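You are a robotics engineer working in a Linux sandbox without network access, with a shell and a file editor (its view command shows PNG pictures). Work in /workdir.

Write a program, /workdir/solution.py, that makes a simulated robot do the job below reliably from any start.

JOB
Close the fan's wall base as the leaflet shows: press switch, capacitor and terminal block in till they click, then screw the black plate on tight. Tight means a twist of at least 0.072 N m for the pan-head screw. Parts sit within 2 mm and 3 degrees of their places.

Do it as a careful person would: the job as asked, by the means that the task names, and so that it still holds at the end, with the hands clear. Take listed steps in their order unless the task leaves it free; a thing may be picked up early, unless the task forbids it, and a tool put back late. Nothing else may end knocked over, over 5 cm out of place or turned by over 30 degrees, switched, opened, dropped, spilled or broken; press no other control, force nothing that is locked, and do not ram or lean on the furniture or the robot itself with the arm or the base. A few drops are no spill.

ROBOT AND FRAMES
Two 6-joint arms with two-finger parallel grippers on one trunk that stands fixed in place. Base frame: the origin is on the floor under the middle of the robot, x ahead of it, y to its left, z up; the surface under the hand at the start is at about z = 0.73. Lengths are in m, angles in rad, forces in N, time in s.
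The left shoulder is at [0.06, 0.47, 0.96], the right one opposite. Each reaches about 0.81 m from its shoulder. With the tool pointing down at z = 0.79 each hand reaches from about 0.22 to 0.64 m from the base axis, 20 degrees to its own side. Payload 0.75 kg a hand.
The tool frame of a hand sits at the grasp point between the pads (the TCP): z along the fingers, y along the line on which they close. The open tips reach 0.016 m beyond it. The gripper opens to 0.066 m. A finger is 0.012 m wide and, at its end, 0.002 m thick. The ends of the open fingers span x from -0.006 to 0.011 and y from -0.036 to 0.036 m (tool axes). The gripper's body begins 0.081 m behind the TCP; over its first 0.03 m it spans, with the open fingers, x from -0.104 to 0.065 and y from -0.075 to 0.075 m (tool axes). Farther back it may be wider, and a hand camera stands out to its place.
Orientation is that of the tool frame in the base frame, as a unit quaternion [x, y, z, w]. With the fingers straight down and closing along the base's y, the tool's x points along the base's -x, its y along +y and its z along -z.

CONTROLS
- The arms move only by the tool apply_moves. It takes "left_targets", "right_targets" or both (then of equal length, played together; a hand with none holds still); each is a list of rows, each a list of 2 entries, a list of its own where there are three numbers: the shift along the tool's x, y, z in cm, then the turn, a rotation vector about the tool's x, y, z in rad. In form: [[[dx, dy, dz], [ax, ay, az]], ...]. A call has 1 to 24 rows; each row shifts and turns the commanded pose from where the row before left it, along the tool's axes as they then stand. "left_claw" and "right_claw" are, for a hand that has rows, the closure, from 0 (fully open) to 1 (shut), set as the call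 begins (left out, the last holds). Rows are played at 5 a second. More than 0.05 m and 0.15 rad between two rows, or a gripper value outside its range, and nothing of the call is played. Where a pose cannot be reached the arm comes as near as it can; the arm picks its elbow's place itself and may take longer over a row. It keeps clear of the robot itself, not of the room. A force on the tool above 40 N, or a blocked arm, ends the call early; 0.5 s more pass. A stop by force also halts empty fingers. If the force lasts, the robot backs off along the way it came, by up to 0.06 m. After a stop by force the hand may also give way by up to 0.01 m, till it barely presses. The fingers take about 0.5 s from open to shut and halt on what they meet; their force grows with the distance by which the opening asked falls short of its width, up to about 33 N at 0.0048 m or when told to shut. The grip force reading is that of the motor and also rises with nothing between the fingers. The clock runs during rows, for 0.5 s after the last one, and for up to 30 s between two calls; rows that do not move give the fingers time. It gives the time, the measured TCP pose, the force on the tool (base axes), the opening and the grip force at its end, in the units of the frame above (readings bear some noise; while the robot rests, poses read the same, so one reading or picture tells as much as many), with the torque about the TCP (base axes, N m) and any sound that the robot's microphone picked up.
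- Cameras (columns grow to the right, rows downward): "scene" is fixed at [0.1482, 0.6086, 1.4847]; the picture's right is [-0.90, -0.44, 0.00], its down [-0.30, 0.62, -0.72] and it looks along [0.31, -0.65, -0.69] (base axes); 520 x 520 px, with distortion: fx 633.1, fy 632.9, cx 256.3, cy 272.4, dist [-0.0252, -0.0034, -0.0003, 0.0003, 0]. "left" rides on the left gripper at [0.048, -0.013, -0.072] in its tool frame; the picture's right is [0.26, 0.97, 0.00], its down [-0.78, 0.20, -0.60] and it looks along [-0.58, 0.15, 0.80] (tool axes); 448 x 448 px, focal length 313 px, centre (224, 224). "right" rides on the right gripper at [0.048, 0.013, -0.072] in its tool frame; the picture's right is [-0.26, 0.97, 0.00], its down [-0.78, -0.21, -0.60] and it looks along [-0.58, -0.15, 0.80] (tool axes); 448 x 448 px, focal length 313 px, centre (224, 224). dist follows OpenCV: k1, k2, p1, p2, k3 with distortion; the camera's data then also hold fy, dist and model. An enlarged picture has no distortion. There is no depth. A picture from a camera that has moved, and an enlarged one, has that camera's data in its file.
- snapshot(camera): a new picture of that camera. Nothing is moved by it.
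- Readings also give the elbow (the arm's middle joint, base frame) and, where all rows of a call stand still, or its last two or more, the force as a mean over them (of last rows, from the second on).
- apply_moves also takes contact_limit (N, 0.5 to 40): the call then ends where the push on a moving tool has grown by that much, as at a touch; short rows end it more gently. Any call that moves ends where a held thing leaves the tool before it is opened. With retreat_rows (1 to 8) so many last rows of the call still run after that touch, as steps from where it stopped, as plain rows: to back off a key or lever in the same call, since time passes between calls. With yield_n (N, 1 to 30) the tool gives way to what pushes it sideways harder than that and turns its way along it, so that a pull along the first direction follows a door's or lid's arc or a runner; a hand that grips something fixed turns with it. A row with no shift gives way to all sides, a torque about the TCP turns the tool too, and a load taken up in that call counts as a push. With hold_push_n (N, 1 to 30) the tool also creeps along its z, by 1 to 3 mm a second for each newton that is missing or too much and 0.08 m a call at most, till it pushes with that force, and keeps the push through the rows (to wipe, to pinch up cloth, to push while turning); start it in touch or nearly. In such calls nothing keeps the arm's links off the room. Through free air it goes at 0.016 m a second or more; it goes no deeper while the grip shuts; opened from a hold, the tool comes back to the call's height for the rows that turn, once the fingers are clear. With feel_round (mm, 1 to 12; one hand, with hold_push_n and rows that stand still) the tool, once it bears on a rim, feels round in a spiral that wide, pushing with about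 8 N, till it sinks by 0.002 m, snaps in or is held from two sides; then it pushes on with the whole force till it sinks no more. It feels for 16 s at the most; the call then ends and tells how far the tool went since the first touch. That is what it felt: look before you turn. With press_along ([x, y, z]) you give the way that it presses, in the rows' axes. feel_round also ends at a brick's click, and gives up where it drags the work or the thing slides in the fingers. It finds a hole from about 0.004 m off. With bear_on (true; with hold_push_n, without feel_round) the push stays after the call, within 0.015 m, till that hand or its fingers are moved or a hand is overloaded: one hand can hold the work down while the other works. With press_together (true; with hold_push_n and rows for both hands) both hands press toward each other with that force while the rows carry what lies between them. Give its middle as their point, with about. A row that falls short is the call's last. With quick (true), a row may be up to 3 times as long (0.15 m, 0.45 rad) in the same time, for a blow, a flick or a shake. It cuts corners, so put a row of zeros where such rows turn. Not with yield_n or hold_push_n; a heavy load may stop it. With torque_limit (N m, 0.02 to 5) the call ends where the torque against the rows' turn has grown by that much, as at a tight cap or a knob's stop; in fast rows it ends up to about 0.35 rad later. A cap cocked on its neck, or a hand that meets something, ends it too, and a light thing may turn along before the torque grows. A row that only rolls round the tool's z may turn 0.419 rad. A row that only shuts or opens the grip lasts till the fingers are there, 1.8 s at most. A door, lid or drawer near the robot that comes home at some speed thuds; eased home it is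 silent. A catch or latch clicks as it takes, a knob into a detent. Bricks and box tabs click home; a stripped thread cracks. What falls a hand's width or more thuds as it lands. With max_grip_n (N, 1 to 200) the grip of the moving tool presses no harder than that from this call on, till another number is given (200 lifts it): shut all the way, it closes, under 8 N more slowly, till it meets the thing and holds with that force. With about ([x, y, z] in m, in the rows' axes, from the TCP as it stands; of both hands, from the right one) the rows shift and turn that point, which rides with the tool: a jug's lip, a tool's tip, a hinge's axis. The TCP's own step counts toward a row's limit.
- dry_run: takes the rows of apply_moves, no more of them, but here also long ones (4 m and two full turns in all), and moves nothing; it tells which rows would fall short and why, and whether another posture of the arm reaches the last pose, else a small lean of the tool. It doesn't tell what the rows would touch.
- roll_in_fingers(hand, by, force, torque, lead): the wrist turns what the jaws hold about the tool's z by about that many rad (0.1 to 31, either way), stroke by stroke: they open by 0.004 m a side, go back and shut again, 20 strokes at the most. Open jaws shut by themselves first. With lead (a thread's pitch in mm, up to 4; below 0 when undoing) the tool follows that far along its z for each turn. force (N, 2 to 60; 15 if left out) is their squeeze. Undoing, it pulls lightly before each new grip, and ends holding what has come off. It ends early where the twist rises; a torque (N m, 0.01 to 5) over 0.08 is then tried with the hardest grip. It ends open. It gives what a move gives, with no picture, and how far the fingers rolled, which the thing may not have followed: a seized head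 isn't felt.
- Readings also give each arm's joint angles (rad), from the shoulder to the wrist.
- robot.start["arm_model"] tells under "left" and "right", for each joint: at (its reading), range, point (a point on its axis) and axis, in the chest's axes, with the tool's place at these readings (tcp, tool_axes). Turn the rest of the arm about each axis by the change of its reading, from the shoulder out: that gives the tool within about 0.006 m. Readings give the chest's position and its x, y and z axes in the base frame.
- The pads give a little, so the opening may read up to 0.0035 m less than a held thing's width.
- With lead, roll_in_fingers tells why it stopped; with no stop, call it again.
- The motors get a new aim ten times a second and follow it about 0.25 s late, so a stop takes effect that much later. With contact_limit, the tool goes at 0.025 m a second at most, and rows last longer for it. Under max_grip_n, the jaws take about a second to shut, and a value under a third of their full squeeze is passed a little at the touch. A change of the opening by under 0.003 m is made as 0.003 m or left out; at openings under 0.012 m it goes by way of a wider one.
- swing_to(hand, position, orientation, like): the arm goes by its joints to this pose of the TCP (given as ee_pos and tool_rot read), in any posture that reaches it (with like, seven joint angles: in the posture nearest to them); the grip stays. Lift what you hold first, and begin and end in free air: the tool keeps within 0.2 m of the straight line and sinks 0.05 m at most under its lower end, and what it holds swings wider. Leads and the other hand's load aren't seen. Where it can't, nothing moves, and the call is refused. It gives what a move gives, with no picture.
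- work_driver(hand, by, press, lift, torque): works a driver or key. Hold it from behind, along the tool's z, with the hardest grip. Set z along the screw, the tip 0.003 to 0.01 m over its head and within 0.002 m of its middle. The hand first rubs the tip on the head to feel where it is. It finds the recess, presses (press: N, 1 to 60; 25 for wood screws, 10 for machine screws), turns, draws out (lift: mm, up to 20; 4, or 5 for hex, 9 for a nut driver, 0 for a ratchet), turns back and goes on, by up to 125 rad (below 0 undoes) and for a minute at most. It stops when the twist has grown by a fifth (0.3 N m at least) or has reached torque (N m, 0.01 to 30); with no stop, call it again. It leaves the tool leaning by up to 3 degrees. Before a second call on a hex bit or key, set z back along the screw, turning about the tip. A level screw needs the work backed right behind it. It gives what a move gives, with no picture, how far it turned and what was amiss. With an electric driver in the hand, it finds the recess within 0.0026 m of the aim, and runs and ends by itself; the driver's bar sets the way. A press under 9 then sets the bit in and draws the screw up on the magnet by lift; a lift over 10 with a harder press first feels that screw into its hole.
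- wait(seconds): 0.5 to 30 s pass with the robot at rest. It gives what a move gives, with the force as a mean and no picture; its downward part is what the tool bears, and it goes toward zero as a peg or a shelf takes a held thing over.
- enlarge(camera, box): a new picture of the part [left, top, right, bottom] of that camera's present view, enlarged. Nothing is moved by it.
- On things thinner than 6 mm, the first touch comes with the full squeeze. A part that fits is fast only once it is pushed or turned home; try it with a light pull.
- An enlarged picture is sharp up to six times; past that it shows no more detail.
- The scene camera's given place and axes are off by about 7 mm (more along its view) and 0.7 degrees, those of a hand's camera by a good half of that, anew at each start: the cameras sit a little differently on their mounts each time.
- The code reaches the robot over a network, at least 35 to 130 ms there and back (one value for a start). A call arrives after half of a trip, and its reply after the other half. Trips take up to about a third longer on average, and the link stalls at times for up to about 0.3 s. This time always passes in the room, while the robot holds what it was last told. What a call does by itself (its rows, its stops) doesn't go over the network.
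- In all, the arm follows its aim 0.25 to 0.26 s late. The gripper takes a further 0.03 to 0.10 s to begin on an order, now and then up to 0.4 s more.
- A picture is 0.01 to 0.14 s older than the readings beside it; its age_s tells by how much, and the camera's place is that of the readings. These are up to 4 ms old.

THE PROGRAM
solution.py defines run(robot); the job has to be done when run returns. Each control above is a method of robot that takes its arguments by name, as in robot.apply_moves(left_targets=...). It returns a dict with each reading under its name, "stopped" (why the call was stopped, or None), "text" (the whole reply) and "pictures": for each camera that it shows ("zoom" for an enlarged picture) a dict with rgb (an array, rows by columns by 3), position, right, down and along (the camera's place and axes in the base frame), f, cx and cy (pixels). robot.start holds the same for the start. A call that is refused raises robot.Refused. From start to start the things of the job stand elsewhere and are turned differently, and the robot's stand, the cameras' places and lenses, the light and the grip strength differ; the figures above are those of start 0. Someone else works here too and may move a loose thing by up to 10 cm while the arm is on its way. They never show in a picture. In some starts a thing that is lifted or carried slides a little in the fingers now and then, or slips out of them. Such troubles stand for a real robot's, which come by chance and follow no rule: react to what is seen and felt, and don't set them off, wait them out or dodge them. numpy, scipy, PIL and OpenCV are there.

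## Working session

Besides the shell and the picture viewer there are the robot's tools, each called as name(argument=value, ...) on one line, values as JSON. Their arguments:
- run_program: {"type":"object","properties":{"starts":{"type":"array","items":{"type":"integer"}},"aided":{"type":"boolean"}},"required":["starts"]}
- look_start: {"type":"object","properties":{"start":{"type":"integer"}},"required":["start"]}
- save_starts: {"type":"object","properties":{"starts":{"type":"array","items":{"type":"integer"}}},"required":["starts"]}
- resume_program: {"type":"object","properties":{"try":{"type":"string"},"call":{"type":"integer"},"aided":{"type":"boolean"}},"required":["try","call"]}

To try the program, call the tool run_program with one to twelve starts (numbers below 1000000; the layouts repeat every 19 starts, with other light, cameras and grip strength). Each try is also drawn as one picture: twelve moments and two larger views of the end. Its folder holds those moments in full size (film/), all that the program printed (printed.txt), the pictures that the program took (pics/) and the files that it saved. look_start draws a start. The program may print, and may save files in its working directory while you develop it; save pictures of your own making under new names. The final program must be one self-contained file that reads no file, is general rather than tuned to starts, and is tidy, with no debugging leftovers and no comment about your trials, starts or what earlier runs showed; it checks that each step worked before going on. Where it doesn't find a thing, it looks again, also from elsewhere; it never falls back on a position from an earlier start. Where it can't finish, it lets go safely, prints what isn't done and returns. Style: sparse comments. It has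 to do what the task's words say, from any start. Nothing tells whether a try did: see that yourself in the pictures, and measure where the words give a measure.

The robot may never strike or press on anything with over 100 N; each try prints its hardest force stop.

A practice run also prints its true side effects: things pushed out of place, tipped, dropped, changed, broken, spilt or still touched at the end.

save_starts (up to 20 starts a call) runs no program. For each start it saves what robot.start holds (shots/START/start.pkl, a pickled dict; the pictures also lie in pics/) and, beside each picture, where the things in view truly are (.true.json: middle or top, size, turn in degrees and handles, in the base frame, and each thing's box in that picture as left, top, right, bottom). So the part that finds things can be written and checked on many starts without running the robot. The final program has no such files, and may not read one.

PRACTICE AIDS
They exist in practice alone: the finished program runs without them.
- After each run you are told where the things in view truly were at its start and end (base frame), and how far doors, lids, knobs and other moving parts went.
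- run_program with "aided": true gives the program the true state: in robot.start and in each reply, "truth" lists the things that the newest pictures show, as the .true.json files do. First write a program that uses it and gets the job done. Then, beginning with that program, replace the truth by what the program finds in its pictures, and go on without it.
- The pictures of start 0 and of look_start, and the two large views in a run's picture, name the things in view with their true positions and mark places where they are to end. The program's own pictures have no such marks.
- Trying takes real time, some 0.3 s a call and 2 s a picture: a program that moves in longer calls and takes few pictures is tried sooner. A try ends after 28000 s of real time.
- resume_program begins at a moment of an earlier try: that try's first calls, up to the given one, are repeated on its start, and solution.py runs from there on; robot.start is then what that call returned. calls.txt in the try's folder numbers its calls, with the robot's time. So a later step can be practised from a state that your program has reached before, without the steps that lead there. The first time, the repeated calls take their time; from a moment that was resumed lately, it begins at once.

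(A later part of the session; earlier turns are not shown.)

```bash
cd /workdir && cat lib/i_plate.py lib/i_screws.py
```

```text
# The plate, which the right arm handles. Its frame is the housing's once it is in place.

PLATE_MIDDLE = Z * PLATE_TOP * MM
LEANS = np.arange(-45, 46, 5) * DEG


def plate_edges(view, T):
    return [("dark", silhouette(view, T, LID, 5 * MM * view.scale(carry(T, PLATE_MIDDLE)))[0]), LID_EDGES[1]]


def far_plate_edges(view, T):
    """The edges of a plate in the housing that the rim does not hide."""
    edge = LID_EDGES[0][1]
    away = (np.cross(Z, edge[:, 3:]) * unit(carry(inv(T), view.pose[:3, 3]) - edge[:, :3])).sum(1) > 0.15
    return [("dark", edge[away]), LID_EDGES[1]]


def fit_plate(views, T, sigmas, widest, edges=plate_edges):
    """Fit the plate, whose spread is given about its middle."""
    lever = np.eye(6)
    lever[:3, 3:] = np.cross(PLATE_MIDDLE, np.eye(3)).T
    return fit(edges, views, T, lever @ np.diag(sigmas) ** 2 @ lever.T, np.geomspace(widest, 0.7 * MM, 8))


def grips_across(spot, across):
    """Tool poses with the fingertips at a spot given in mm, closing along a level direction, at many leans."""
    return np.array([frame(np.array(spot) * MM, leaning(across + np.pi / 2, lean, roll)) @ frame(-TIP)
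                     for lean in LEANS for roll in (0, np.pi)])


class Plate:
    def __init__(self, bench):
        self.bench, self.rig, self.arm = bench, bench.rig, bench.rig.right
        self.hold = None

    def spot(self, near):
        """Look for the plate about a place."""
        shot = self.rig.look(self.arm, near, 0.3)
        view = shot.whole()
        poses = [flat_frame(*near[:2], yaw, near[2] - PLATE_TOP * MM) for yaw in np.arange(0, 360, 5) * DEG]
        guess, score = match_level(view, LID[:1], "dark", poses, PLATE_TOP * MM, 0.12, 3 * MM)
        fits = [fit_plate([view], guess, (0.005, 0.005, 0.003 * k, 0.03 * k, 0.03 * k, 0.05), (5 + 3 * k) * MM) for k in (1, 5)]
        pose, _, share = max(fits, key=lambda result: result[2])
        keep(self.rig, shot, "plate", pose=pose)  # dbg
        log("plate spot", twist(pose), "score %.2f share %.2f" % (score, share))  # dbg
        return pose if share > 0.5 else None

    def locate(self):
        rig, bench = self.rig, self.bench
        places = [carry(rig.board, (x, y, 0.012)) for x, y in ((-0.03, -0.28), (-0.1, -0.22), (0.06, -0.3), (-0.08, -0.38))]
        places += [carry(rig.housing, (x, y, z)) for x, y, z in ((0, 0, 0.064), (0, -0.15, 0.04), (-0.12, -0.05, 0.02), (0.12, -0.05, 0.02))]
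        if bench.plate is not None:
            middle = carry(bench.plate, PLATE_MIDDLE)
            bench.plate = None
            bench.chart()
            places.insert(0, np.r_[middle[:2], min(middle[2], rig.world.level(middle + drum(55, (0,))).max() + 3 * MM)])
        for place in places:
            pose = self.spot(place)
            if pose is not None:
                views = [rig.look(self.arm, carry(pose, PLATE_MIDDLE), 0.24, side=side).whole() for side in ((-0.5, -0.5, 1), (0.3, 0.6, 1))]
                pose, _, share = fit_plate(views, pose, (0.005, 0.005, 0.008, 0.08, 0.08, 0.03), 6 * MM)
                log("plate", twist(pose) * 1000, "share %.2f" % share)  # dbg
                if share > 0.55:
                    bench.plate = pose
                    bench.chart()
                    return
        raise Trouble("the plate is nowhere to be seen")

    def grip_for(self, poses):
        """The grip on the hanger that suits these poses of the plate best, and its width."""
        grips = np.vstack([grips_across((0, 10, 65), across) for across in (0, np.pi / 2)])
        widths = np.repeat([0.03, 0.05], len(grips) // 2)
        slack = np.min([self.arm.slack(moved(pose @ grips, Z * rise)) for pose in poses for rise in (0, 0.07)], 0)
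        room = np.min([self.rig.world.rooms(pose @ grips, WIDEST)[1] for pose in poses], 0)
        ease = np.where((slack > 0.03) & (room > 4 * MM), np.minimum(slack, 0.2) + 0.2 * grips[:, 2, 2] ** 2 - 2 * widths, -1)
        return (grips[ease.argmax()], widths[ease.argmax()]) if ease.max() > -1 else None

    def check_hold(self):
        shot = Shot(self.rig, self.arm)
        view, expected = shot.whole(), shot.tool @ self.hold
        fits = [fit_plate([view], expected, np.array((MM, 2 * MM, MM, 0.05, 0.015, 0.02)) * k, 5 * MM * k) for k in (1, 3)]
        pose, _, share = fits[int(fits[1][2] > fits[0][2] + 0.1)]
        keep(self.rig, shot, "platehold", pose=pose)  # dbg
        log("plate hold", twist(inv(expected) @ pose) * 1000, "share %.2f gap %.1f" % (share, self.arm.gap / MM))  # dbg
        if share < 0.5 or self.arm.gap < 0.025:
            raise Trouble("the plate has slipped")
        self.hold = inv(shot.tool) @ pose
        self.arm.held = carry(self.hold, LID[0][::4, :3])

    def pick(self, grip, width):
        rig, arm, bench = self.rig, self.arm, self.bench
        rig.travel(arm, moved(bench.plate @ grip, Z * 0.05), gap=width + 0.015)
        rig.glide(arm, moved(bench.plate @ grip, Z * 0.018), pace=10 * MM, rest=1)
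        pose, _, share = fit_plate([Shot(rig, arm).whole()], bench.plate, (2 * MM, 2 * MM, MM, 0.01, 0.01, 0.015), 4 * MM)
        log("plate pregrasp", twist(inv(bench.plate) @ pose) * 1000, share)  # dbg
        if share < 0.5:
            raise Trouble("the plate is not where it was")
        if rig.lower(arm, carry(pose @ grip, TIP), within=1.2 * MM) > 4 * MM:
            raise Trouble("the fingers do not get round the plate's hanger")
        rig.jaws(arm, 0.0)
        if abs(arm.gap - width) > 4.5 * MM:
            raise Trouble("the fingers did not close on the plate's hanger")
        self.hold, bench.plate = inv(arm.pose()) @ pose, None
        bench.chart()
        rig.rise(arm, 0.07)
        self.check_hold()

    def let_go(self):
        rig, arm = self.rig, self.arm
        self.forget()
        rig.jaws(arm, arm.gap + 0.015)
        rig.rise(arm)

    def put_down(self, yaw):
        """Lay the plate on the free end of the board."""
        rig, arm = self.rig, self.arm
        tool = rig.board @ flat_frame(0, -0.3, yaw, (BOARD_TOP - BOSS_TOP) * MM) @ inv(self.hold)
        rig.travel(arm, moved(tool, Z * 0.04))
        rig.glide(arm, tool, pace=6 * MM, free=False)
        self.let_go()

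    def get_free(self):
        """After a mishap: lay the plate down if it is still held, else note where it was lost."""
        if self.hold is None:
            return
        if self.arm.gap > 0.02:
            self.rig.rise(self.arm, 0.03)
            self.put_down(yaw_of(inv(self.rig.board) @ self.arm.pose() @ self.hold))
        self.forget()

    def forget(self):
        if self.hold is not None:
            self.bench.plate, self.hold, self.arm.held = self.arm.pose() @ self.hold, None, None

    def lay_on(self):
        rig, arm, bench = self.rig, self.arm, self.bench
        rig.park(rig.left)
        if bench.plate is None or norm((inv(rig.housing) @ bench.plate)[:2, 3]) > 0.1:
            bench.find_housing(arm)
        self.locate()
        grip = self.grip_for([bench.plate, rig.housing])
        if grip is None:
            raise Trouble("the plate cannot be gripped where it lies")
        self.pick(*grip)
        rig.travel(arm, moved(rig.housing, Z * 0.04) @ inv(self.hold))
        if not any(self.sink(aside * MM) for aside in (0 * X, 0 * X, Y, X, -X)):
            raise Trouble("the plate does not go in between the rim")
        self.let_go()
        if not self.lies_in():
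            raise Trouble("the plate does not lie inside the rim")

    def sink(self, aside):
        """Lower the held plate into the housing. Tells if it went in; if not, it is lifted again."""
        rig, arm = self.rig, self.arm
        self.check_hold()
        goal = rig.housing @ frame(aside)
        for _ in range(5):
            rig.glide(arm, moved(goal, Z * 0.02) @ inv(self.hold))
            rig.glide(arm, moved(goal, Z * 0.012) @ inv(self.hold), pace=4 * MM, rest=1)
            off = twist(inv(goal) @ arm.pose() @ self.hold)
            log("plate hover", off * 1000)  # dbg
            if abs(off[5]) < 0.005 and norm(off[3:5]) < 0.015:
                break
        middle, seated = carry(self.hold, PLATE_MIDDLE), arm.joints(goal @ inv(self.hold))
        rig.settle(arm, carry(goal, PLATE_MIDDLE + Z * 9 * MM), middle, 0.6 * MM)
        rig.settle(arm, carry(goal, PLATE_MIDDLE + Z * 5.5 * MM), middle, 0.6 * MM, 3, 0.3)
        log("plate low", twist(inv(rig.housing) @ arm.pose() @ self.hold) * 1000)  # dbg
        rig.lean_on(arm, np.outer((2, 5), -Z), middle, seated, 2)
        for sideways, highest in ((2, 1.5), (3.5, 1.8), (None, 3)):
            log("plate lean", twist(inv(rig.housing) @ arm.pose() @ self.hold) * 1000)  # dbg
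            if carry(arm.pose(), middle)[2] < TABLE + (PLATE_TOP + highest) * MM:
                rig.lean_on(arm, -Z * 2, middle)
                return True
            if sideways:
                rig.wiggle(arm, 4, middle, seated, sideways)
        rig.rise(arm, 0.035, 5 * MM)
        return False

    def lies_in(self):
        """See from three sides whether the plate lies down inside the rim."""
        rig, bench = self.rig, self.bench
        views, sights = [], []
        rig.unsettle(2 * MM, 0.01, MM)
        for side in ((-1, 0, 1), (0.6, -0.7, 1), (0.4, 0.8, 1)):
            shot = rig.look(self.arm, carry(rig.housing, PLATE_MIDDLE), 0.24, side=side, avoid=sights)
            views.append(shot.whole())
            sights.append(views[-1].pose[:3, 2])
            rig.register(shot, lambda view, T: CLOSED_EDGES[:1])
            views[-1].pose = inv(rig.housing) @ views[-1].pose
            keep_view(views[-1], "seat", LID_EDGES[0][1][:, :3])  # dbg
        pose, _, share = fit_plate(views, np.eye(4), (2 * MM, 2 * MM, 3 * MM, 0.05, 0.05, 0.02), 4 * MM, far_plate_edges)
        heights = carry(pose, LID_EDGES[0][1][:, :3])[:, 2] / MM - PLATE_TOP
        log("plate seat", twist(pose) * 1000, "share %.2f heights %.1f %.1f" % (share, heights.min(), heights.max()))  # dbg
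        bench.closed = share > 0.5 and heights.max() < 4.6
        bench.plate = None if bench.closed else rig.housing @ pose
        bench.chart()
        rig.park(self.arm)
        return bench.closed
# The screws: dropped into their holes by the left hand, then turned between the fingertips

TIGHT = 0.072
LEAD = 0.8 * MM / (2 * np.pi)
HEAD_TOP, HEAD_HEIGHT, SCREW_TIP = 8 * MM, 4.2 * MM, -8.2 * MM
STANDING = 4.8 * MM
HOLE_EDGES = [("any", arc(0 * Z, 3, 24))]
RING_EDGES = [("any", np.vstack([arc(8 * Z, 3.6, 32), arc(8 * Z, 2.85, 28)]))]
ROUND_HEAD = 15 * MM
WRIST = 2.85


def screw_at(boss, height):
    """The pose of an upright screw whose head is some way above the plate."""
    return frame(np.array([*boss, PLATE_TOP]) * MM + Z * (height + HEAD_HEIGHT - HEAD_TOP))


def recess(view, pose):
    """The look of a head's recess, as a unit vector."""
    patch = sample(np.log(view.rgb.mean(2) + 20), overhead(view, carry(pose, Z * HEAD_TOP), 2.6 * MM, 0.1 * MM)[1])
    patch = (blur(patch, 1) - blur(patch, 5))[np.hypot(*np.mgrid[-26:27, -26:27]) < 24]
    return unit(patch - patch.mean())


class Screws:
    def __init__(self, bench, hand):
        self.bench, self.rig, self.hand = bench, bench.rig, hand
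        self.entered, self.twists, self.balked = set(), {}, False

    def side_views(self, hole):
        """Views of the held screw, each placed by the hole that it shows, and the tool's pose in them."""
        rig, tool = self.rig, self.rig.left.pose()
        views, sights, good = [], [], []
        across = tool[:3, 1] * np.sign(tool[:3, 1] @ (rig.right.shoulder - hole))
        ahead = unit(tool[:3, 2] * (1, 1, 0))
        for side in (across + 0.7 * Z, across + 1.2 * ahead + Z, ahead + Z, across - 0.6 * ahead + Z):
            try:
                shot = rig.look(rig.right, hole, 0.17, side=side, avoid=sights)
            except OutOfReach:
                continue
            view, now = shot.zoom(hole + Z * 0.009, 0.022), rig.left.pose()
            sights.append(unit(hole - view.pose[:3, 3]))
            view.hide_fingers(now, rig.left.gap, 0)
            view.hidden |= view.mask([carry(now @ self.hand.hold, solid) for solid in SCREW.solids])
            score, guess = match([view], lambda *_: HOLE_EDGES, [frame(hole)], 5 * MM, (5 * MM, 5 * MM, 0), 0.25 * MM)[0]
            seen, _, share = fit(lambda *_: HOLE_EDGES, [view], guess, spread_of(MM, 0.01), np.array([0.6, 0.4, 0.3, 0.2]) * MM, floor=0.01)
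            share *= view.shows(view.project(carry(seen, HOLE_EDGES[0][1][:, :3]))).mean() ** 0.5
            log("hole", shot.arm.side, (seen[:3, 3] - hole) * 1000, sights[-1], "score %.2f share %.2f" % (score, share))  # dbg
            keep_view(view, "hole", carry(seen, HOLE_EDGES[0][1][:, :3]), pose=seen)  # dbg
            if score + share > 0.88 and share > 0.4:
                view.pose, view.hidden = tool @ inv(now) @ moved(view.pose, hole - seen[:3, 3]), 0 * view.hidden
                views.append(view)
                good.append(sights[-1])
            if any(angle(a, b) > 30 * DEG for a in good for b in good):
                break
        if not views:
            raise Trouble("a hole in the plate cannot be seen")
        return views, tool

    def insert(self, boss):
        rig, hand, arm = self.rig, self.hand, self.rig.left
        goal = hand.fetch(SCREW, lambda: [rig.housing @ screw_at(boss, 6 * MM) @ spin for spin in SCREW.spins])
        hole = carry(rig.housing, np.array([*boss, PLATE_TOP]) * MM)
        hand.bring(goal, 19 * MM)
        offset, self.balked = np.zeros(3), True
        for _ in range(6):
            rig.settle(arm, hole + offset + Z * 11 * MM, carry(hand.hold, Z * SCREW_TIP), 1.5 * MM, 4)
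            views, tool = self.side_views(hole)
            seen, share = SCREW.search_in_fingers(views, moved(tool @ hand.hold, -offset), tool, spread_of(2 * MM, 0.12))
            [keep_view(view, "side", carry(seen, SCREW.corners), pose=seen) for view in views]  # dbg
            log("side", (carry(seen, Z * SCREW_TIP) - hole) * 1000, "believed", (carry(tool @ hand.hold, Z * SCREW_TIP) - offset - hole) * 1000, seen[:3, 2], "share %.2f" % share)  # dbg
            if share < 0.4:
                raise Trouble("the screw cannot be seen in the fingers")
            offset = carry(tool @ hand.hold, Z * 5 * MM) - carry(seen, Z * 5 * MM)
            hand.hold = inv(tool) @ moved(seen, offset)
            if angle(seen[:3, 2], Z) > 8 * DEG:
                rig.park(rig.right)
                upright = frame(goal[:3, 3], rot(np.cross(seen[:3, 2], Z)) @ seen[:3, :3])
                rig.glide(arm, moved(upright, offset + Z * 19 * MM) @ inv(hand.hold), pace=5 * MM, rest=1)
            elif self.dip(hole + offset):
                self.entered.add(boss)
                rig.park(rig.right)
                hand.let_go()
                return
        raise Trouble("the screw does not go into its hole")

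    def dip(self, hole):
        """Feel the held screw into a hole. Tells if it went in; if not, it is lifted again."""
        rig, arm = self.rig, self.rig.left
        tip = carry(self.hand.hold, Z * SCREW_TIP)
        rig.lower(arm, hole + Z * 1.5 * MM, tip, 0.5 * MM)
        log("   dip from", (carry(arm.pose(), tip) - hole) * 1000)  # dbg
        for width in (3 * MM, 2 * MM):
            rig.feel_round(arm, 5, width)
            self.hand.check_hold()
            depth = (hole - carry(arm.pose(), tip))[2]
            log("   dip", (carry(arm.pose(), tip) - hole) * 1000)  # dbg
            keep_view(Shot(rig, rig.right).zoom(hole + Z * 0.008, 0.022), "in")  # dbg
            if depth > 6 * MM:
                return True
            if depth < 2.5 * MM:
                break
        rig.glide(arm, moved(arm.pose(), Z * (depth + 0.011)), pace=4 * MM, rest=1, free=False)
        return False

    def is_in(self, boss):
        """Look from several sides whether a screw stands in a hole; if none does, look for it nearby."""
        rig, pose = self.rig, self.rig.housing @ screw_at(boss, STANDING / 2)
        for side in (Z, (-0.4, 0.3, 1), (0.2, 0.4, 1)):
            rig.look(rig.left, pose[:3, 3], 0.14, side=side)
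            if self.find_head(rig.left, pose, 4 * MM):
                return True
        self.bench.recover(pose[:3, 3])
        return False

    def find_head(self, arm, pose, window=3 * MM):
        """A screw's pose by the ring on its head, and the look of its recess; None if it is not seen."""
        view = Shot(self.rig, arm).zoom(carry(pose, Z * HEAD_TOP), 0.012)

        def edges(view, T):
            return RING_EDGES + [("any", *silhouette(view, T, SCREW.solids[:1], 8))]

        guess = match([view], edges, [pose], 0.012, (window, window, 0), 0.2 * MM)[0][1]
        sight = unit(carry(guess, Z * HEAD_TOP) - view.pose[:3, 3])
        reaches = np.array([0.5, 0.4, 0.3, 0.25, 0.2, 0.15]) * MM
        fits = [fit(lambda *_: RING_EDGES, [view], moved(guess, sight * d * MM), spread_of(3 * MM, 0.02), reaches) for d in (0, -4, 4)]
        seen, _, share = max(fits, key=lambda result: result[2])
        keep_view(view, "head", carry(seen, RING_EDGES[0][1][:, :3]), pose=seen)  # dbg
        log("head", (seen - pose)[:3, 3] * 1000, "share %.2f" % share)  # dbg
        return (frame(carry(seen, Z * HEAD_TOP) - Z * HEAD_TOP), recess(view, seen)) if share > 0.62 else None

    def roll(self, arm, to, gap, push=0.0):
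        """Set the fingers, then roll the wrist alone to an angle that grows clockwise, bearing down meanwhile."""
        idle = arm.aim(arm.q)
        bearing = arm.bearing(arm.q, -Z * push, Z * TIP[2])
        commands = [idle] * (2 if gap else 3) + [bearing] + [np.r_[command[:5], arm.sign * to] for command in (bearing, idle)]
        reply = self.rig.play({arm: commands}, gap=gap)
        arm.lead = np.zeros(6)
        return reply

    def feel(self, arm, by, steps):
        """Roll the wrist slowly on; gives the mean torque against it."""
        torques = []
        for _ in range(steps):
            commands = [arm.command + np.eye(6)[5] * arm.sign * by / steps * k / 3 for k in (1, 2, 3)]
            torques.append(self.rig.play({arm: commands})[arm.side + "_ft_torque"][2])
        return np.mean(torques[1:])

    def straddle(self, boss):
        """Put the nearer hand round a head.

        Gives the arm, the screw's pose, the plate's level as felt, and the middle and length of the wrist's sweep
        within which lowered fingers keep off the rim.
        """
        rig = self.rig
        pose, outward = rig.housing @ screw_at(boss, STANDING / 2), np.array(boss) - (0, 60.5 if boss[1] > 0 else -84.5)
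        tool = frame(carry(pose, Z * 0.002), leaning(yaw_of(rig.housing) + np.arctan2(outward[1], outward[0]), 0))
        arm = min(rig.arms, key=lambda arm: norm(arm.shoulder - tool[:3, 3]))
        inward = arm.sign * (arm.solve(tool) - arm.errors[:6])[5]
        first, last = max(inward - 1.4, -WRIST), min(inward + 1.4, WRIST)
        tool = tool @ turn(Z * ((first + last) / 2 - inward))
        rig.park(rig.other(arm))
        rig.travel(arm, moved(tool, Z * 0.055), gap=ROUND_HEAD)
        rig.glide(arm, moved(tool, Z * (TIP[2] + 0.013)), pace=8 * MM, rest=1)
        for to in ((first + last) / 2, first, last):
            self.roll(arm, to, ROUND_HEAD)
            found = self.find_head(arm, pose, 6 * MM)
            if found:
                break
        else:
            raise Trouble("a screw's head cannot be seen")
        self.roll(arm, (first + last) / 2, ROUND_HEAD)
        pose, tips = found[0], Z * TIP[2]
        level = np.r_[pose[:2, 3], TABLE + PLATE_TOP * MM]
        rig.lower(arm, level + Z * 4 * MM, tips)
        rig.lean_on(arm, -Z * 5, tips, arm.joints(moved(arm.pose(), level - carry(arm.pose(), tips))))
        floor = carry(arm.pose(), tips)[2]
        log("floor", arm.side, (floor - level[2]) / MM, "head over it", (pose[2, 3] + HEAD_TOP - HEAD_HEIGHT - floor) / MM, first, last)  # dbg
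        rig.lean_on(arm, Z * 0.5, tips)
        rig.settle(arm, np.r_[pose[:2, 3], floor + 3.5 * MM], tips, height=1)
        return arm, pose, floor, (first + last) / 2, last - first

    def tighten(self, boss):
        """Run a screw down stroke by stroke, then turn on till it has held against the hardest grip several times."""
        rig = self.rig
        arm, pose, floor, middle, sweep = self.straddle(boss)
        idle = self.feel(arm, 0.4, 8)
        before, stalls, unseen, twists = None, 0, 0, []
        height = pose[2, 3] + HEAD_TOP - HEAD_HEIGHT - floor
        for count in range(70):
            strokes = [(0, 2 * WRIST, 1.9), (middle, 0.75 * np.pi, 0.65 if sweep > 2.3 else 9), (middle, 1.14, 0.5)]
            centre, length = next(((c, a) for c, a, least in strokes if height > least * MM and not stalls), (middle, np.pi / 4))
            last = length == np.pi / 4
            self.roll(arm, centre - length / 2, ROUND_HEAD)
            found = self.find_head(arm, pose)
            unseen = 0 if found else unseen + 1
            if unseen > 3:
                raise Trouble("a screw's head cannot be seen")
            pose, look = found or (pose, None)
            height = pose[2, 3] + HEAD_TOP - HEAD_HEIGHT - floor
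            likeness = 0 if before is None or look is None else before @ look
            stalls += likeness > 0.35 and (last or height < 1.2 * MM)
            log("stroke %.2f height %.2f like %.2f stalls %d" % (length, height / MM, likeness, stalls), twists, screw_truth(pose))  # dbg
            if stalls >= 6 and np.max(twists, initial=0) >= TIGHT or stalls >= 11:
                break
            level = max(height + 0.3 * MM, 2.9 * MM) if length > np.pi else max(height, 0) + 0.7 * MM
            if rig.settle(arm, np.r_[pose[:2, 3], floor + level], np.array([(2 if last else 0.7) * MM, 0, TIP[2]]), height=1.2) > 2 * MM:
                log("   not there")  # dbg
                rig.reset(arm)
                before = None
                continue
            log("   at", (carry(arm.pose(), Z * TIP[2]) - np.r_[pose[:2, 3], floor]) * 1000)  # dbg
            try:
                if last and stalls:
                    self.roll(arm, centre - length / 2, 0.0)
                    twists.append(self.feel(arm, length, 5) - idle)
                else:
                    self.roll(arm, centre + length / 2, 0.0, min(2.5 + count / 3, 6) * (length > np.pi and height > 3.5 * MM))
            except Trouble as trouble:
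                log("stroke:", trouble)  # dbg
                look = None
            log("   grip %.1f" % (arm.gap / MM), (carry(arm.pose(), Z * TIP[2]) - np.r_[pose[:2, 3], floor]) * 1000)  # dbg
            before = look if 6.8 * MM < arm.gap < 9 * MM else None
            height -= length * LEAD
        rig.rise(arm)
        if stalls < 6 or height > 2 * MM:
            raise Trouble("a screw does not go home")
        self.twists[boss] = max(twists, default=0.0)
        self.bench.fitted.append(Thing(SCREW, screw_at(boss, 0)))
        self.bench.chart()
        if arm is rig.right:
            rig.park(arm)
```

```bash
cd /workdir && cat lib/j_job.py lib/z_dev.py lib/e_world.py; cat tmp/full.py tmp/dv.py
```

```text
# The job

WORKPLACE = np.array([0.40, 0.04])
NEAREST = 0.205


class Job:
    def __init__(self, robot):
        self.robot, self.bench = robot, Bench(robot)
        self.rig, self.hand, self.plate = self.bench.rig, Hand(self.bench), Plate(self.bench)
        self.screws = Screws(self.bench, self.hand)

    def get_ready(self):
        """Calibrate both hands' cameras and both arms on the housing."""
        rig, bench = self.rig, self.bench
        for arm in rig.arms:
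            rig.swing(arm, arm.joints(parking(arm)))
        bench.chart()
        for arm in (rig.right, rig.left):
            picture, s = self.robot.start["pictures"][arm.side], arm.sign
            for side in (Z, (-0.5, 0, 1), (0, -0.5 * s, 1)):
                if arm.lens_found or rig.find_lens(arm, picture):
                    break
                rig.look(arm, carry(rig.housing, Z * 0.05), 0.25, side=side)
                picture = self.robot.snapshot(camera=arm.side)["pictures"][arm.side]
            looks = ((0.36, Z, None), (0.27, Z, s * 1.57), (0.24, (-0.5, 0, 1), 0), (0.24, (0, -0.5 * s, 1), -s * 1.57),
                     (0.22, (-0.5, -0.5 * s, 1), 3.14), (0.2, Z, None))
            if sum(bench.view_housing(arm, distance, side=side, roll=roll) for distance, side, roll in looks) < 4:
                raise Trouble(f"the {arm.side} camera does not find the housing")
            rig.park(arm)
        bench.home = rig.board

    def drag(self, grips, gap, stops):
        """Slide the board by one of these grips on the housing, so that the housing passes through the stops."""
        rig, arm = self.rig, self.rig.right
        places = [rig.housing] + stops
        joints = np.array([arm.solve(place @ grips) for place in places])
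        slack = np.min([arm.slack(moved(place @ grips, Z * rise)) for place in places for rise in (0, 0.05)], 0)
        ease = np.minimum(slack, 0.2) + 0.2 * grips[:, 2, 2] ** 2
        room = np.minimum(rig.world.room(places[0] @ grips, gap), rig.world.rooms(places[-1] @ grips, gap)[1])
        ease[(slack < 0.02) | (room < MM) | ~(abs(np.diff(joints, axis=0)).max((0, 2)) < 1.5)] = -1
        if ease.max() < 0:
            raise Trouble("the housing cannot be gripped")
        grip = grips[ease.argmax()]
        log("drag", ease.max(), np.arccos(np.clip(-grip[2, 2], -1, 1)) / DEG)  # dbg
        rig.travel(arm, moved(rig.housing @ grip, Z * 0.05), gap=gap, rest=1)
        if not self.bench.glance(arm):
            raise Trouble("the housing is not where it was")
        before = rig.housing
        rig.glide(arm, moved(before @ grip, Z * 0.035))
        rig.glide(arm, before @ grip, pace=8 * MM)
        rig.jaws(arm, 0.0)
        hold = inv(before) @ arm.pose()
        log("gap", arm.gap)  # dbg
        try:
            for place in stops:
                goal = moved(place @ hold, -Z * MM)
                rig.glide(arm, goal, pace=7 * MM, free=False)
                log("  short", twist(inv(place) @ arm.pose() @ inv(hold)) * 1000)  # dbg
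                for _ in range(4):
                    miss = (goal - arm.pose())[:3, 3] * (1, 1, 0)
                    step = unit(miss) * min(norm(miss), 0.009)
                    if norm(miss) < 6 * MM or arm.slack(moved(arm.chain(arm.command)[2], step)) < 0.02:
                        break
                    reply = rig.shift(arm, step, 3, free=False)
                    log("  then", twist(inv(place) @ arm.pose() @ inv(hold)) * 1000, reply["right_contact_force"])  # dbg
            rig.lean_on(arm, 0 * Z)
        finally:
            place = arm.pose() @ inv(hold)
            rig.places += np.r_[place[:2, 3], yaw_of(place)] - rig.places[HOUSING]
            rig.unsettle(5 * MM, 0.08, MM)
            if self.bench.plate is not None:
                self.bench.plate = rig.housing @ inv(before) @ self.bench.plate
            self.bench.chart()
        rig.jaws(arm, gap)
        rig.rise(arm)
        self.bench.find_housing(arm, 2)

    def bring_near(self):
        """Slide the board to where both arms reach the housing from above."""
        rig = self.rig
        self.plate.locate()
        for _ in range(3):
            x, y = rig.housing[:2, 3]
            least = NEAREST + x - carry(self.bench.plate, LID[0])[:, 0].min()
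            goal = flat_frame(max(WORKPLACE[0], least), WORKPLACE[1])
            off = twist(inv(goal) @ rig.housing)
            log("off workplace", off * 1000)  # dbg
            if norm(off[:2]) < 0.022 and abs(off[5]) < 8 * DEG:
                rig.park(rig.right)
                return self.bench.find_housing(rig.left, 2)
            stops = [flat_frame(max(WORKPLACE[0] - 0.025, least), y), flat_frame(goal[0, 3], y)] * int(abs(off[1]) > 0.04)
            self.drag(grips_across((-54.8, -15, 34), 9.5 * DEG), 0.022, stops + [goal])
        raise Trouble("the board does not slide to its place")

    def put_back(self):
        """Slide the board back to where it was, a little short so as not to touch what stands behind it."""
        rig, home = self.rig, moved(self.bench.home, -X * 0.012)
        rig.park(rig.left)
        self.bench.find_housing(rig.right)
        for _ in range(4):
            ends = np.outer((-0.3, 0.3), Y)
            log("off home", (carry(rig.housing, ends) - carry(home, ends)) * 1000)  # dbg
            if norm(carry(rig.housing, ends) - carry(home, ends)).max() < 0.022:
                return
            stops = [flat_frame(min(rig.housing[0, 3], home[0, 3]), home[1, 3], yaw_of(home)), home]
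            self.drag(np.vstack([grips_across((0, 10, 65), across) for across in (0, np.pi / 2)]), WIDEST, stops)
        raise Trouble("the board does not slide back")

    def set_in(self, kind):
        """Put a part into its seat."""
        rig, hand, arm = self.rig, self.hand, self.rig.left
        goal = hand.fetch(kind, lambda: [moved(rig.housing @ kind.seat @ spin, Z * 3 * MM) for spin in kind.spins])
        seat, rise = inv(rig.housing) @ goal, 13 * MM - kind.corners[:, 2].min() - kind.half[2]
        for _ in range(3):
            rig.travel(arm, moved(rig.housing @ seat, Z * 0.05) @ inv(hand.hold), rest=2)
            self.bench.glance(arm)
            goal = rig.housing @ seat
            hand.bring(goal, rise)
            rig.glide(arm, moved(goal, Z * (rise - 3 * MM)) @ inv(hand.hold))
            foot = carry(hand.hold, -Z * kind.half[2])
            for height in np.arange(rise - 4 * MM, 3 * MM, -5 * MM):
                rig.settle(arm, carry(goal, Z * (height - kind.half[2])), foot, 0.8 * MM, 3)
                log("down", carry(inv(rig.housing), carry(arm.pose(), foot)) * 1000)  # dbg
            start = arm.q
            rig.lean_on(arm, np.outer((4, 8, 12), -Z), foot, start)
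            log("lean", carry(inv(rig.housing), carry(arm.pose(), foot)) * 1000)  # dbg
            if not rig.clicked and carry(arm.pose(), foot)[2] > TABLE + (SEAT_FLOOR + 1) * MM:
                rig.lean_on(arm, -Z * 2, foot)
                rig.feel_round(arm, 12, 3 * MM)
                log("lean", carry(inv(rig.housing), carry(arm.pose(), foot)) * 1000)  # dbg
            if rig.clicked or carry(arm.pose(), foot)[2] < TABLE + (SEAT_FLOOR + 5.5) * MM:
                rig.lean_on(arm, -Z * 0.5, foot)
                return hand.let_go()
            rig.rise(arm, 0.03, 5 * MM)
        raise Trouble(f"the {kind.name} does not go into its seat")

    def press_home(self, kind):
        """Press on a part with the shut fingers, harder and harder, till it clicks."""
        rig, arm = self.rig, self.rig.left
        top = carry(rig.housing @ kind.seat, Z * kind.corners[:, 2].max())
        tools = np.array([frame(top, leaning(toward, lean, roll)) @ frame(-TIP) for toward in np.arange(0, 360, 15) * DEG
                          for lean in np.arange(0, 36, 5) * DEG for roll in (0, np.pi)])
        slack = np.minimum(arm.slack(tools), arm.slack(moved(tools, Z * 0.03)))
        tool = tools[np.argmax(np.minimum(slack, 0.3) - 0.5 * np.arccos(-tools[:, 2, 2]))]
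        rig.travel(arm, moved(tool, Z * 0.03), gap=0.0)
        rig.glide(arm, moved(tool, Z * 0.012), pace=8 * MM)
        rig.lower(arm, top + Z * 6 * MM)
        start = arm.joints(moved(arm.pose(), -Z * 5 * MM))
        for force in range(4, 52, 4):
            reply = rig.lean_on(arm, -Z * force, start=start, rows=2)
            height = (carry(arm.pose(), TIP) - top)[2]
            log("press", force, (carry(arm.pose(), TIP) - top) * 1000, reply["left_contact_force"])  # dbg
            if rig.clicked or force > 12 and abs(height) > 6 * MM or force > 26 and height > 3.5 * MM:
                break
        if rig.clicked:
            probe(rig, kind, "clicked")  # dbg
            rig.lean_on(arm, -Z * np.clip(force + 8, 24, 36), start=start)
            probe(rig, kind, "harder")  # dbg
            for end in (-kind.ends, kind.ends):
                rig.lean_on(arm, Z * 0.5)
                rig.settle(arm, carry(arm.pose(), TIP) + Z * 5 * MM, within=MM, tries=2)
                rig.settle(arm, top + rig.housing[:3, 1] * end + Z * 6 * MM, within=MM, tries=3)
                rig.lean_on(arm, np.outer((5, 15, np.clip(force, 20, 30)), -Z), start=arm.joints(moved(arm.pose(), -Z * 5 * MM)), rows=2)
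                log("end", (carry(arm.pose(), TIP) - top) * 1000)  # dbg
                probe(rig, kind, "end")  # dbg
        rig.lean_on(arm, -Z * 0.5)
        rig.rise(arm)

    def fit_part(self, kind):
        self.rig.clicked = False
        thing = self.set_in(kind)
        try:
            self.press_home(kind)
        finally:
            if self.rig.clicked:
                self.bench.fitted.append(Thing(kind, kind.seat))
            else:
                self.bench.loose.insert(0, thing)
            self.bench.chart()
        if not self.rig.clicked:
            raise Trouble(f"the {kind.name} does not click home")

    def fasten(self, boss):
        """Put a screw in and tighten it, going on from where an earlier attempt got to."""
        screws = self.screws
        if not (boss in screws.entered and screws.is_in(boss)):
            if screws.balked and not screws.entered and not self.plate.lies_in():
                self.plate.lay_on()
            screws.insert(boss)
        screws.tighten(boss)

    def regroup(self):
        """After a mishap: free both hands and bring them clear."""
        rig = self.rig
        rig.draw_apart()
        for handler in (self.plate, self.hand):
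            arm = handler.arm
            try:
                handler.get_free()
            except Trouble:
                handler.forget()
            if arm.squeezing:
                rig.jaws(arm, arm.gap + OPENING)
            if arm.pose()[2, 3] < TABLE + 0.12:
                rig.rise(arm)
            rig.reset(arm)
            self.bench.chart()
            rig.park(arm)

    def steps(self):
        """The steps of the job: a name, what to do, and the hand that looks at the housing before another attempt."""
        rig, bench = self.rig, self.bench
        yield "calibrating", self.get_ready, None
        yield "bringing the board near", self.bring_near, rig.right
        yield "finding the parts", lambda: bench.survey(lambda looks: looks >= 6 and all(map(bench.first, PARTS))), rig.left
        for kind in PARTS:
            yield f"pressing in the {kind.name}", lambda: bench.has_fitted(kind) or self.fit_part(kind), rig.left
        yield "laying the plate on", self.plate.lay_on, None
        for i, boss in enumerate(BOSSES):
            yield f"fastening screw {i + 1}", lambda: self.fasten(boss), rig.left
        yield "putting the board back", self.put_back, None

    def attempt(self, name, step, looker):
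        """Do a step, starting it anew after a mishap. Tells whether it worked."""
        for again in range(8):
            try:
                if again:
                    self.regroup()
                    if looker:
                        self.bench.find_housing(looker)
                step()
                return True
            except (Trouble, self.robot.Refused, ArithmeticError, LookupError, ValueError, cv2.error) as trouble:
                print(f"{name}: {trouble}")
                log("TROUBLE", name, ":", trouble, "call", SPY[0].n, "" if isinstance(trouble, Trouble) else __import__("traceback").format_exc())  # dbg
        return False


def run(robot):
    job = Job(robot)
    steps = job.steps()
    for name, step, looker in steps:
        if not job.attempt(name, step, looker):
            print("Not done:", ", ".join([name] + [later for later, _, _ in steps]))
            break
    job.attempt("clearing the hands", job.regroup, None)
import os, pickle, sys, time
np.set_printoptions(suppress=True, linewidth=200, precision=2)
LOGF = [None]
def log(*a):
    print(*[round(float(x), 3) if isinstance(x, (float, np.floating)) else x for x in a], file=LOGF[0] or sys.stdout, flush=True)
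def overlay(view, points=(), k=1.5, im=None, col=(255, 0, 0)):
    if im is None: im = cv2.resize(np.clip(view.rgb, 0, 255).astype(np.uint8), None, fx=k, fy=k, interpolation=cv2.INTER_CUBIC)
    if len(points):
        for u, v in (view.project(points) + .5) * k - .5:
            if 0 <= u < im.shape[1] - 1 and 0 <= v < im.shape[0] - 1: cv2.circle(im, (int(u * 8), int(v * 8)), 9, col, -1, cv2.LINE_AA, 3)
    return im
def sheet(name, ims, cols=4):
    ims = list(ims)
    while len(ims) % cols: ims.append(ims[0] * 0)
    cv2.imwrite(name, np.vstack([np.hstack(ims[i:i + cols]) for i in range(0, len(ims), cols)])[..., ::-1])
KEPT = []; TRUTH = {}
import collections; DBG = collections.deque(maxlen=int(os.environ.get("NDBG", 0)))
def keep(rig, s, tag, **more):
    KEPT.append(dict(tag=tag, side=s.arm.side, q=s.q, gap=s.gap, tool=s.tool, places=rig.places.copy(), mount=s.arm.mount, errors=s.arm.errors,
        views=[dict(rgb=np.clip(v.rgb * s.arm.white + .5, 0, 255).astype(np.uint8), f=v.f, cx=v.centre[0] + .5, cy=v.centre[1] + .5, pose=v.pose) for v in s.views], truth=SPY[0].truth if SPY[0] else None, white=s.arm.white, **more))
SPY = [None]
class Spy:
    """Wraps the robot: counts calls, remembers the truth, logs sounds and stops."""
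    def __init__(self, robot):
        self.robot, self.start, self.Refused, self.n, self.truth, self.time = robot, robot.start, robot.Refused, 0, robot.start.get('truth'), 0; SPY[0] = self
    def __getattr__(self, name):
        def call(**k):
            if self.time > LIMIT[0]: raise Quit()
            self.n += 1; r = getattr(self.robot, name)(**k)
            if r.get('truth'): self.truth = r['truth']
            self.time = r.get('time', self.time); self.last = r
            extra = [l for l in r['text'].splitlines() if l.strip() and not l.startswith(('left_', 'right_', 'time', 'chest', 'truth', 'left joints', 'right joints')) and name not in ('snapshot', 'enlarge')]
            extra = [l for l in extra if not l.startswith('stops so far')]
            if extra and VERBOSE[0]: log('  [%d %s t=%.0f]' % (self.n, name, self.time), ' / '.join(extra)[:400])
            return r
        return call
VERBOSE = [True]
def save(job, name):
    import io
    class P(pickle.Pickler):
        def persistent_id(self, o):
            if isinstance(o, Spy): return 'robot'
            if isinstance(o, World): return 'world'
            if isinstance(o, Kind): return o.name
            if isinstance(o, View): return 'view'
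            if isinstance(o, type) and o.__name__ in globals() and o is globals()[o.__name__] and o.__module__ not in ('numpy', 'builtins'): return 'class ' + o.__name__
    f = io.BytesIO(); P(f).dump(job); open(name + '.ck', 'wb').write(f.getvalue()); log('checkpoint', name, 'call', SPY[0].n, 'time', SPY[0].time)
def restore(robot):
    import io, base64
    class U(pickle.Unpickler):
        def persistent_load(self, k):
            if k.startswith('class '): return globals()[k[6:]]
            return {'robot': robot, 'world': None, 'view': None, **{o.name: o for o in globals().values() if isinstance(o, Kind)}}[k]
    job = U(io.BytesIO(base64.b64decode(STATE))).load()
    job.rig.sightings = [(s[0].arm, s[0].q, *s[1:]) if len(s) == 4 else s for s in job.rig.sightings]
    job.rig.stale = False
    for arm in job.rig.arms:
        if not hasattr(arm, 'drift'): arm.drift = np.zeros(6); arm.squeezing = False
    job.screws.entered = getattr(job.screws, 'entered', set()); job.screws.balked = getattr(job.screws, 'balked', False)
    job.bench.refuted = getattr(job.bench, 'refuted', [])
    job.bench.chart(); return job
def keep_view(view, tag, points=(), **more):
    KEPT.append(dict(tag=tag, views=[dict(rgb=np.clip(view.rgb + .5, 0, 255).astype(np.uint8), f=view.f, cx=view.centre[0] + .5, cy=view.centre[1] + .5, pose=view.pose)], points=points, white=1.0, call=SPY[0].n if SPY[0] else 0, **more))
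def screw_truth(pose):
    T = [t for t in SPY[0].truth or [] if t['name'] == 'pan-head screw' and norm(np.array(t['centre']) - pose[:3, 3]) < .025]
    return [(t['centre'][2], t['yaw'], t['tilt']) for t in T]
def near_truth(pose):
    T = [(norm(np.array(t['centre']) - pose[:3, 3]), t) for t in (SPY[0].truth if SPY[0] else None) or [] if any(k in t['name'] for k in ('head screw', 'switch', 'capac', 'terminal'))]
    if not T: return ''
    d, t = min(T, key=lambda a: a[0])
    return '<%s %.0fmm tilt %d>' % (t['name'].split()[-1], d / MM, t['tilt']) if d < .025 else '<nothing>'
def probe(rig, kind, tag):
    rig.robot.snapshot(camera="left")
    log('probe', tag, [(t['name'], t['centre'], t['yaw'], t['tilt']) for t in SPY[0].truth or [] if kind.name.split()[0] in t['name']])
LIMIT = [1e9]
class Quit(BaseException): pass
def rss():
    import resource; return resource.getrusage(resource.RUSAGE_SELF).ru_maxrss // 1024
# What stands in the way

def hull_points(corners, spacing):
    """Points on the faces of a box."""
    low, high = corners.min(0), corners.max(0)
    grid = np.array(list(itertools.product(*(np.linspace(a, b, 2 + int((b - a) / spacing)) for a, b in zip(low, high)))))
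    return grid[(np.isclose(grid, low) | np.isclose(grid, high)).any(1)]


def finger_points(gap):
    """Points on the fingers' ends, and on the rest of them."""
    ends, rest = [], []
    for side in (-1, 1):
        sections = finger_sections(gap, side)
        rings = np.concatenate([sections, (sections[:, [0, 1, 3, 2]] + sections[:, [1, 3, 2, 0]]) / 2], 1)
        ends += list(np.linspace(rings[0], rings[1], 12))
        rest += list(rings[1:]) + list((rings[1:-1] + rings[2:]) / 2)
    return np.vstack(ends), np.vstack(rest)


GRIPPER = (box((-27, 20), (-75, 75), (-81, -112)), box((-104, -58), (-32, 32), (-90, -135)),
           box((40, 64), (-24, 24), (-70, -92)))
BODY = np.vstack([hull_points(corners, 0.016) for corners in GRIPPER])
BULK = np.vstack([*GRIPPER, box((4,), (-25, 25), (10, -35))])


class World:
    """A map of heights over the table."""

    ORIGIN, CELLS = np.array([0.0, -0.8]), (1600, 1000)

    def __init__(self):
        self.heights = np.full(self.CELLS, TABLE, np.float32)
        self.add(box((0, 185), (-600, 600), (855,)))
        self.ground = self.heights
        self.finish()

    def cells(self, points):
        return (points[..., :2] - self.ORIGIN) / MM

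    def add(self, corners, wall=0):
        """Raise the map to the top of a convex solid, or of a wall of some mm along its outline."""
        uv = self.cells(corners)
        low = np.clip(uv.min(0) - wall - 2, 0, None).astype(int)
        patch = self.heights[low[1]:max(int(uv[:, 1].max()) + wall + 3, 0), low[0]:max(int(uv[:, 0].max()) + wall + 3, 0)]
        if patch.size:
            mask, hull = np.zeros(patch.shape, np.uint8), cv2.convexHull(np.round((uv - low) * 8).astype(np.int32))
            if wall:
                cv2.polylines(mask, [hull], True, 1, wall - 1, shift=3)
            else:
                cv2.fillConvexPoly(mask, hull, 1, shift=3)
            patch[mask > 0] = np.maximum(patch[mask > 0], corners[:, 2].max())

    def finish(self):
        self.near, self.wide = (cv2.dilate(self.heights, np.ones((n, n), np.uint8)) for n in (3, 13))
        return self

    def level(self, points, heights=None):
        uv = np.clip(self.cells(points) + 0.5, 0, np.array(self.CELLS[::-1]) - 1).astype(int)
        return (self.heights if heights is None else heights)[uv[..., 1], uv[..., 0]]

    def above(self, points, wide=False):
        return points[..., 2] - self.level(points, self.wide if wide else self.near)

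    def rooms(self, tools, gap):
        """The height over the map of the fingers' ends, and of the rest of the gripper, at these poses."""
        ends, rest = finger_points(gap)
        return self.above(carry(tools, ends)).min(1), self.above(carry(tools, np.vstack([rest, BODY])), True).min(1)

    def room(self, tools, gap):
        ends, rest = self.rooms(tools, gap)
        return np.minimum(ends, rest - 4 * MM)

    def hides(self, point, sights):
        """Which sights to a point the map blocks."""
        return (self.above(point - sights[:, None] * np.arange(24, 120, 3)[:, None] * MM, True) < 0).any(1)
UNTIL = None
def brief():
    T = SPY[0].truth or []
    return '; '.join('%s %s y%d t%d' % (t['name'].split()[-1], np.round(np.array(t.get('centre', t.get('top', (0, 0, 0)))) * 1000).astype(int).tolist(), t.get('yaw', 0), t.get('tilt', 0)) for t in T if any(k in t['name'] for k in ('head screw', 'switch', 'capac', 'terminal', 'plate', 'housing', 'base')))
def main(robot, job, rig):
    VERBOSE[0] = True
    LIMIT[0] = 4200
    first = getattr(job, 'step_no', 0)
    for i, (name, step, looker) in enumerate(job.steps()):
        if i < first: continue
        t0 = time.process_time()
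        log('=== STEP', i, name, 'call', robot.n, 'time', robot.time)
        ok = job.attempt(name, step, looker)
        log('=== DONE' if ok else '=== FAILED', i, name, 'cpu %.0f rss %d' % (time.process_time() - t0, rss()), brief())
        if not ok: break
        job.step_no = i + 1
        save(job, 's%02d' % (i + 1))
        pickle.dump(KEPT, open('log%02d.pkl' % i, 'wb')); KEPT.clear()
        if UNTIL is not None and i >= UNTIL: return
    job.attempt("clearing the hands", job.regroup, None)
    log('twists', job.screws.twists)
IMS=[]
def peek(rig,P,tag,r=0.02,move=None,arm=None,d=(0.17,0.21,0.25,0.3)):
    arm=arm or rig.right
    if move is not None:
        for dist in d:
            try: rig.look(arm,P,dist,side=move); break
            except Trouble: pass
    s=Shot(rig,arm); v=s.zoom(P,r); keep(rig,s,tag)
    im=overlay(v,k=1); im=(255*(im/255.)**.7).astype(np.uint8); cv2.putText(im,tag,(5,20),0,.7,(255,0,0),2); IMS.append(im); return s
def truth(rig,near=None):
    for t in SPY[0].truth or []:
        if 'screw' in str(t.get('name')) and 'driver' not in str(t.get('name')): log('   truth',t)
def run(robot):
    LOGF[0]=open('out.txt','w'); robot=Spy(robot); job=restore(robot) if STATE else Job(robot)
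    try: main(robot,job,job.rig)
    except (Exception, Quit):
        import traceback; log(traceback.format_exc())
    finally:
        if IMS: sheet('sheet.png',IMS,3 if len(IMS)<10 else 4)
        pickle.dump(KEPT,open('log.pkl','wb')); log('end',robot.n,robot.time)
```

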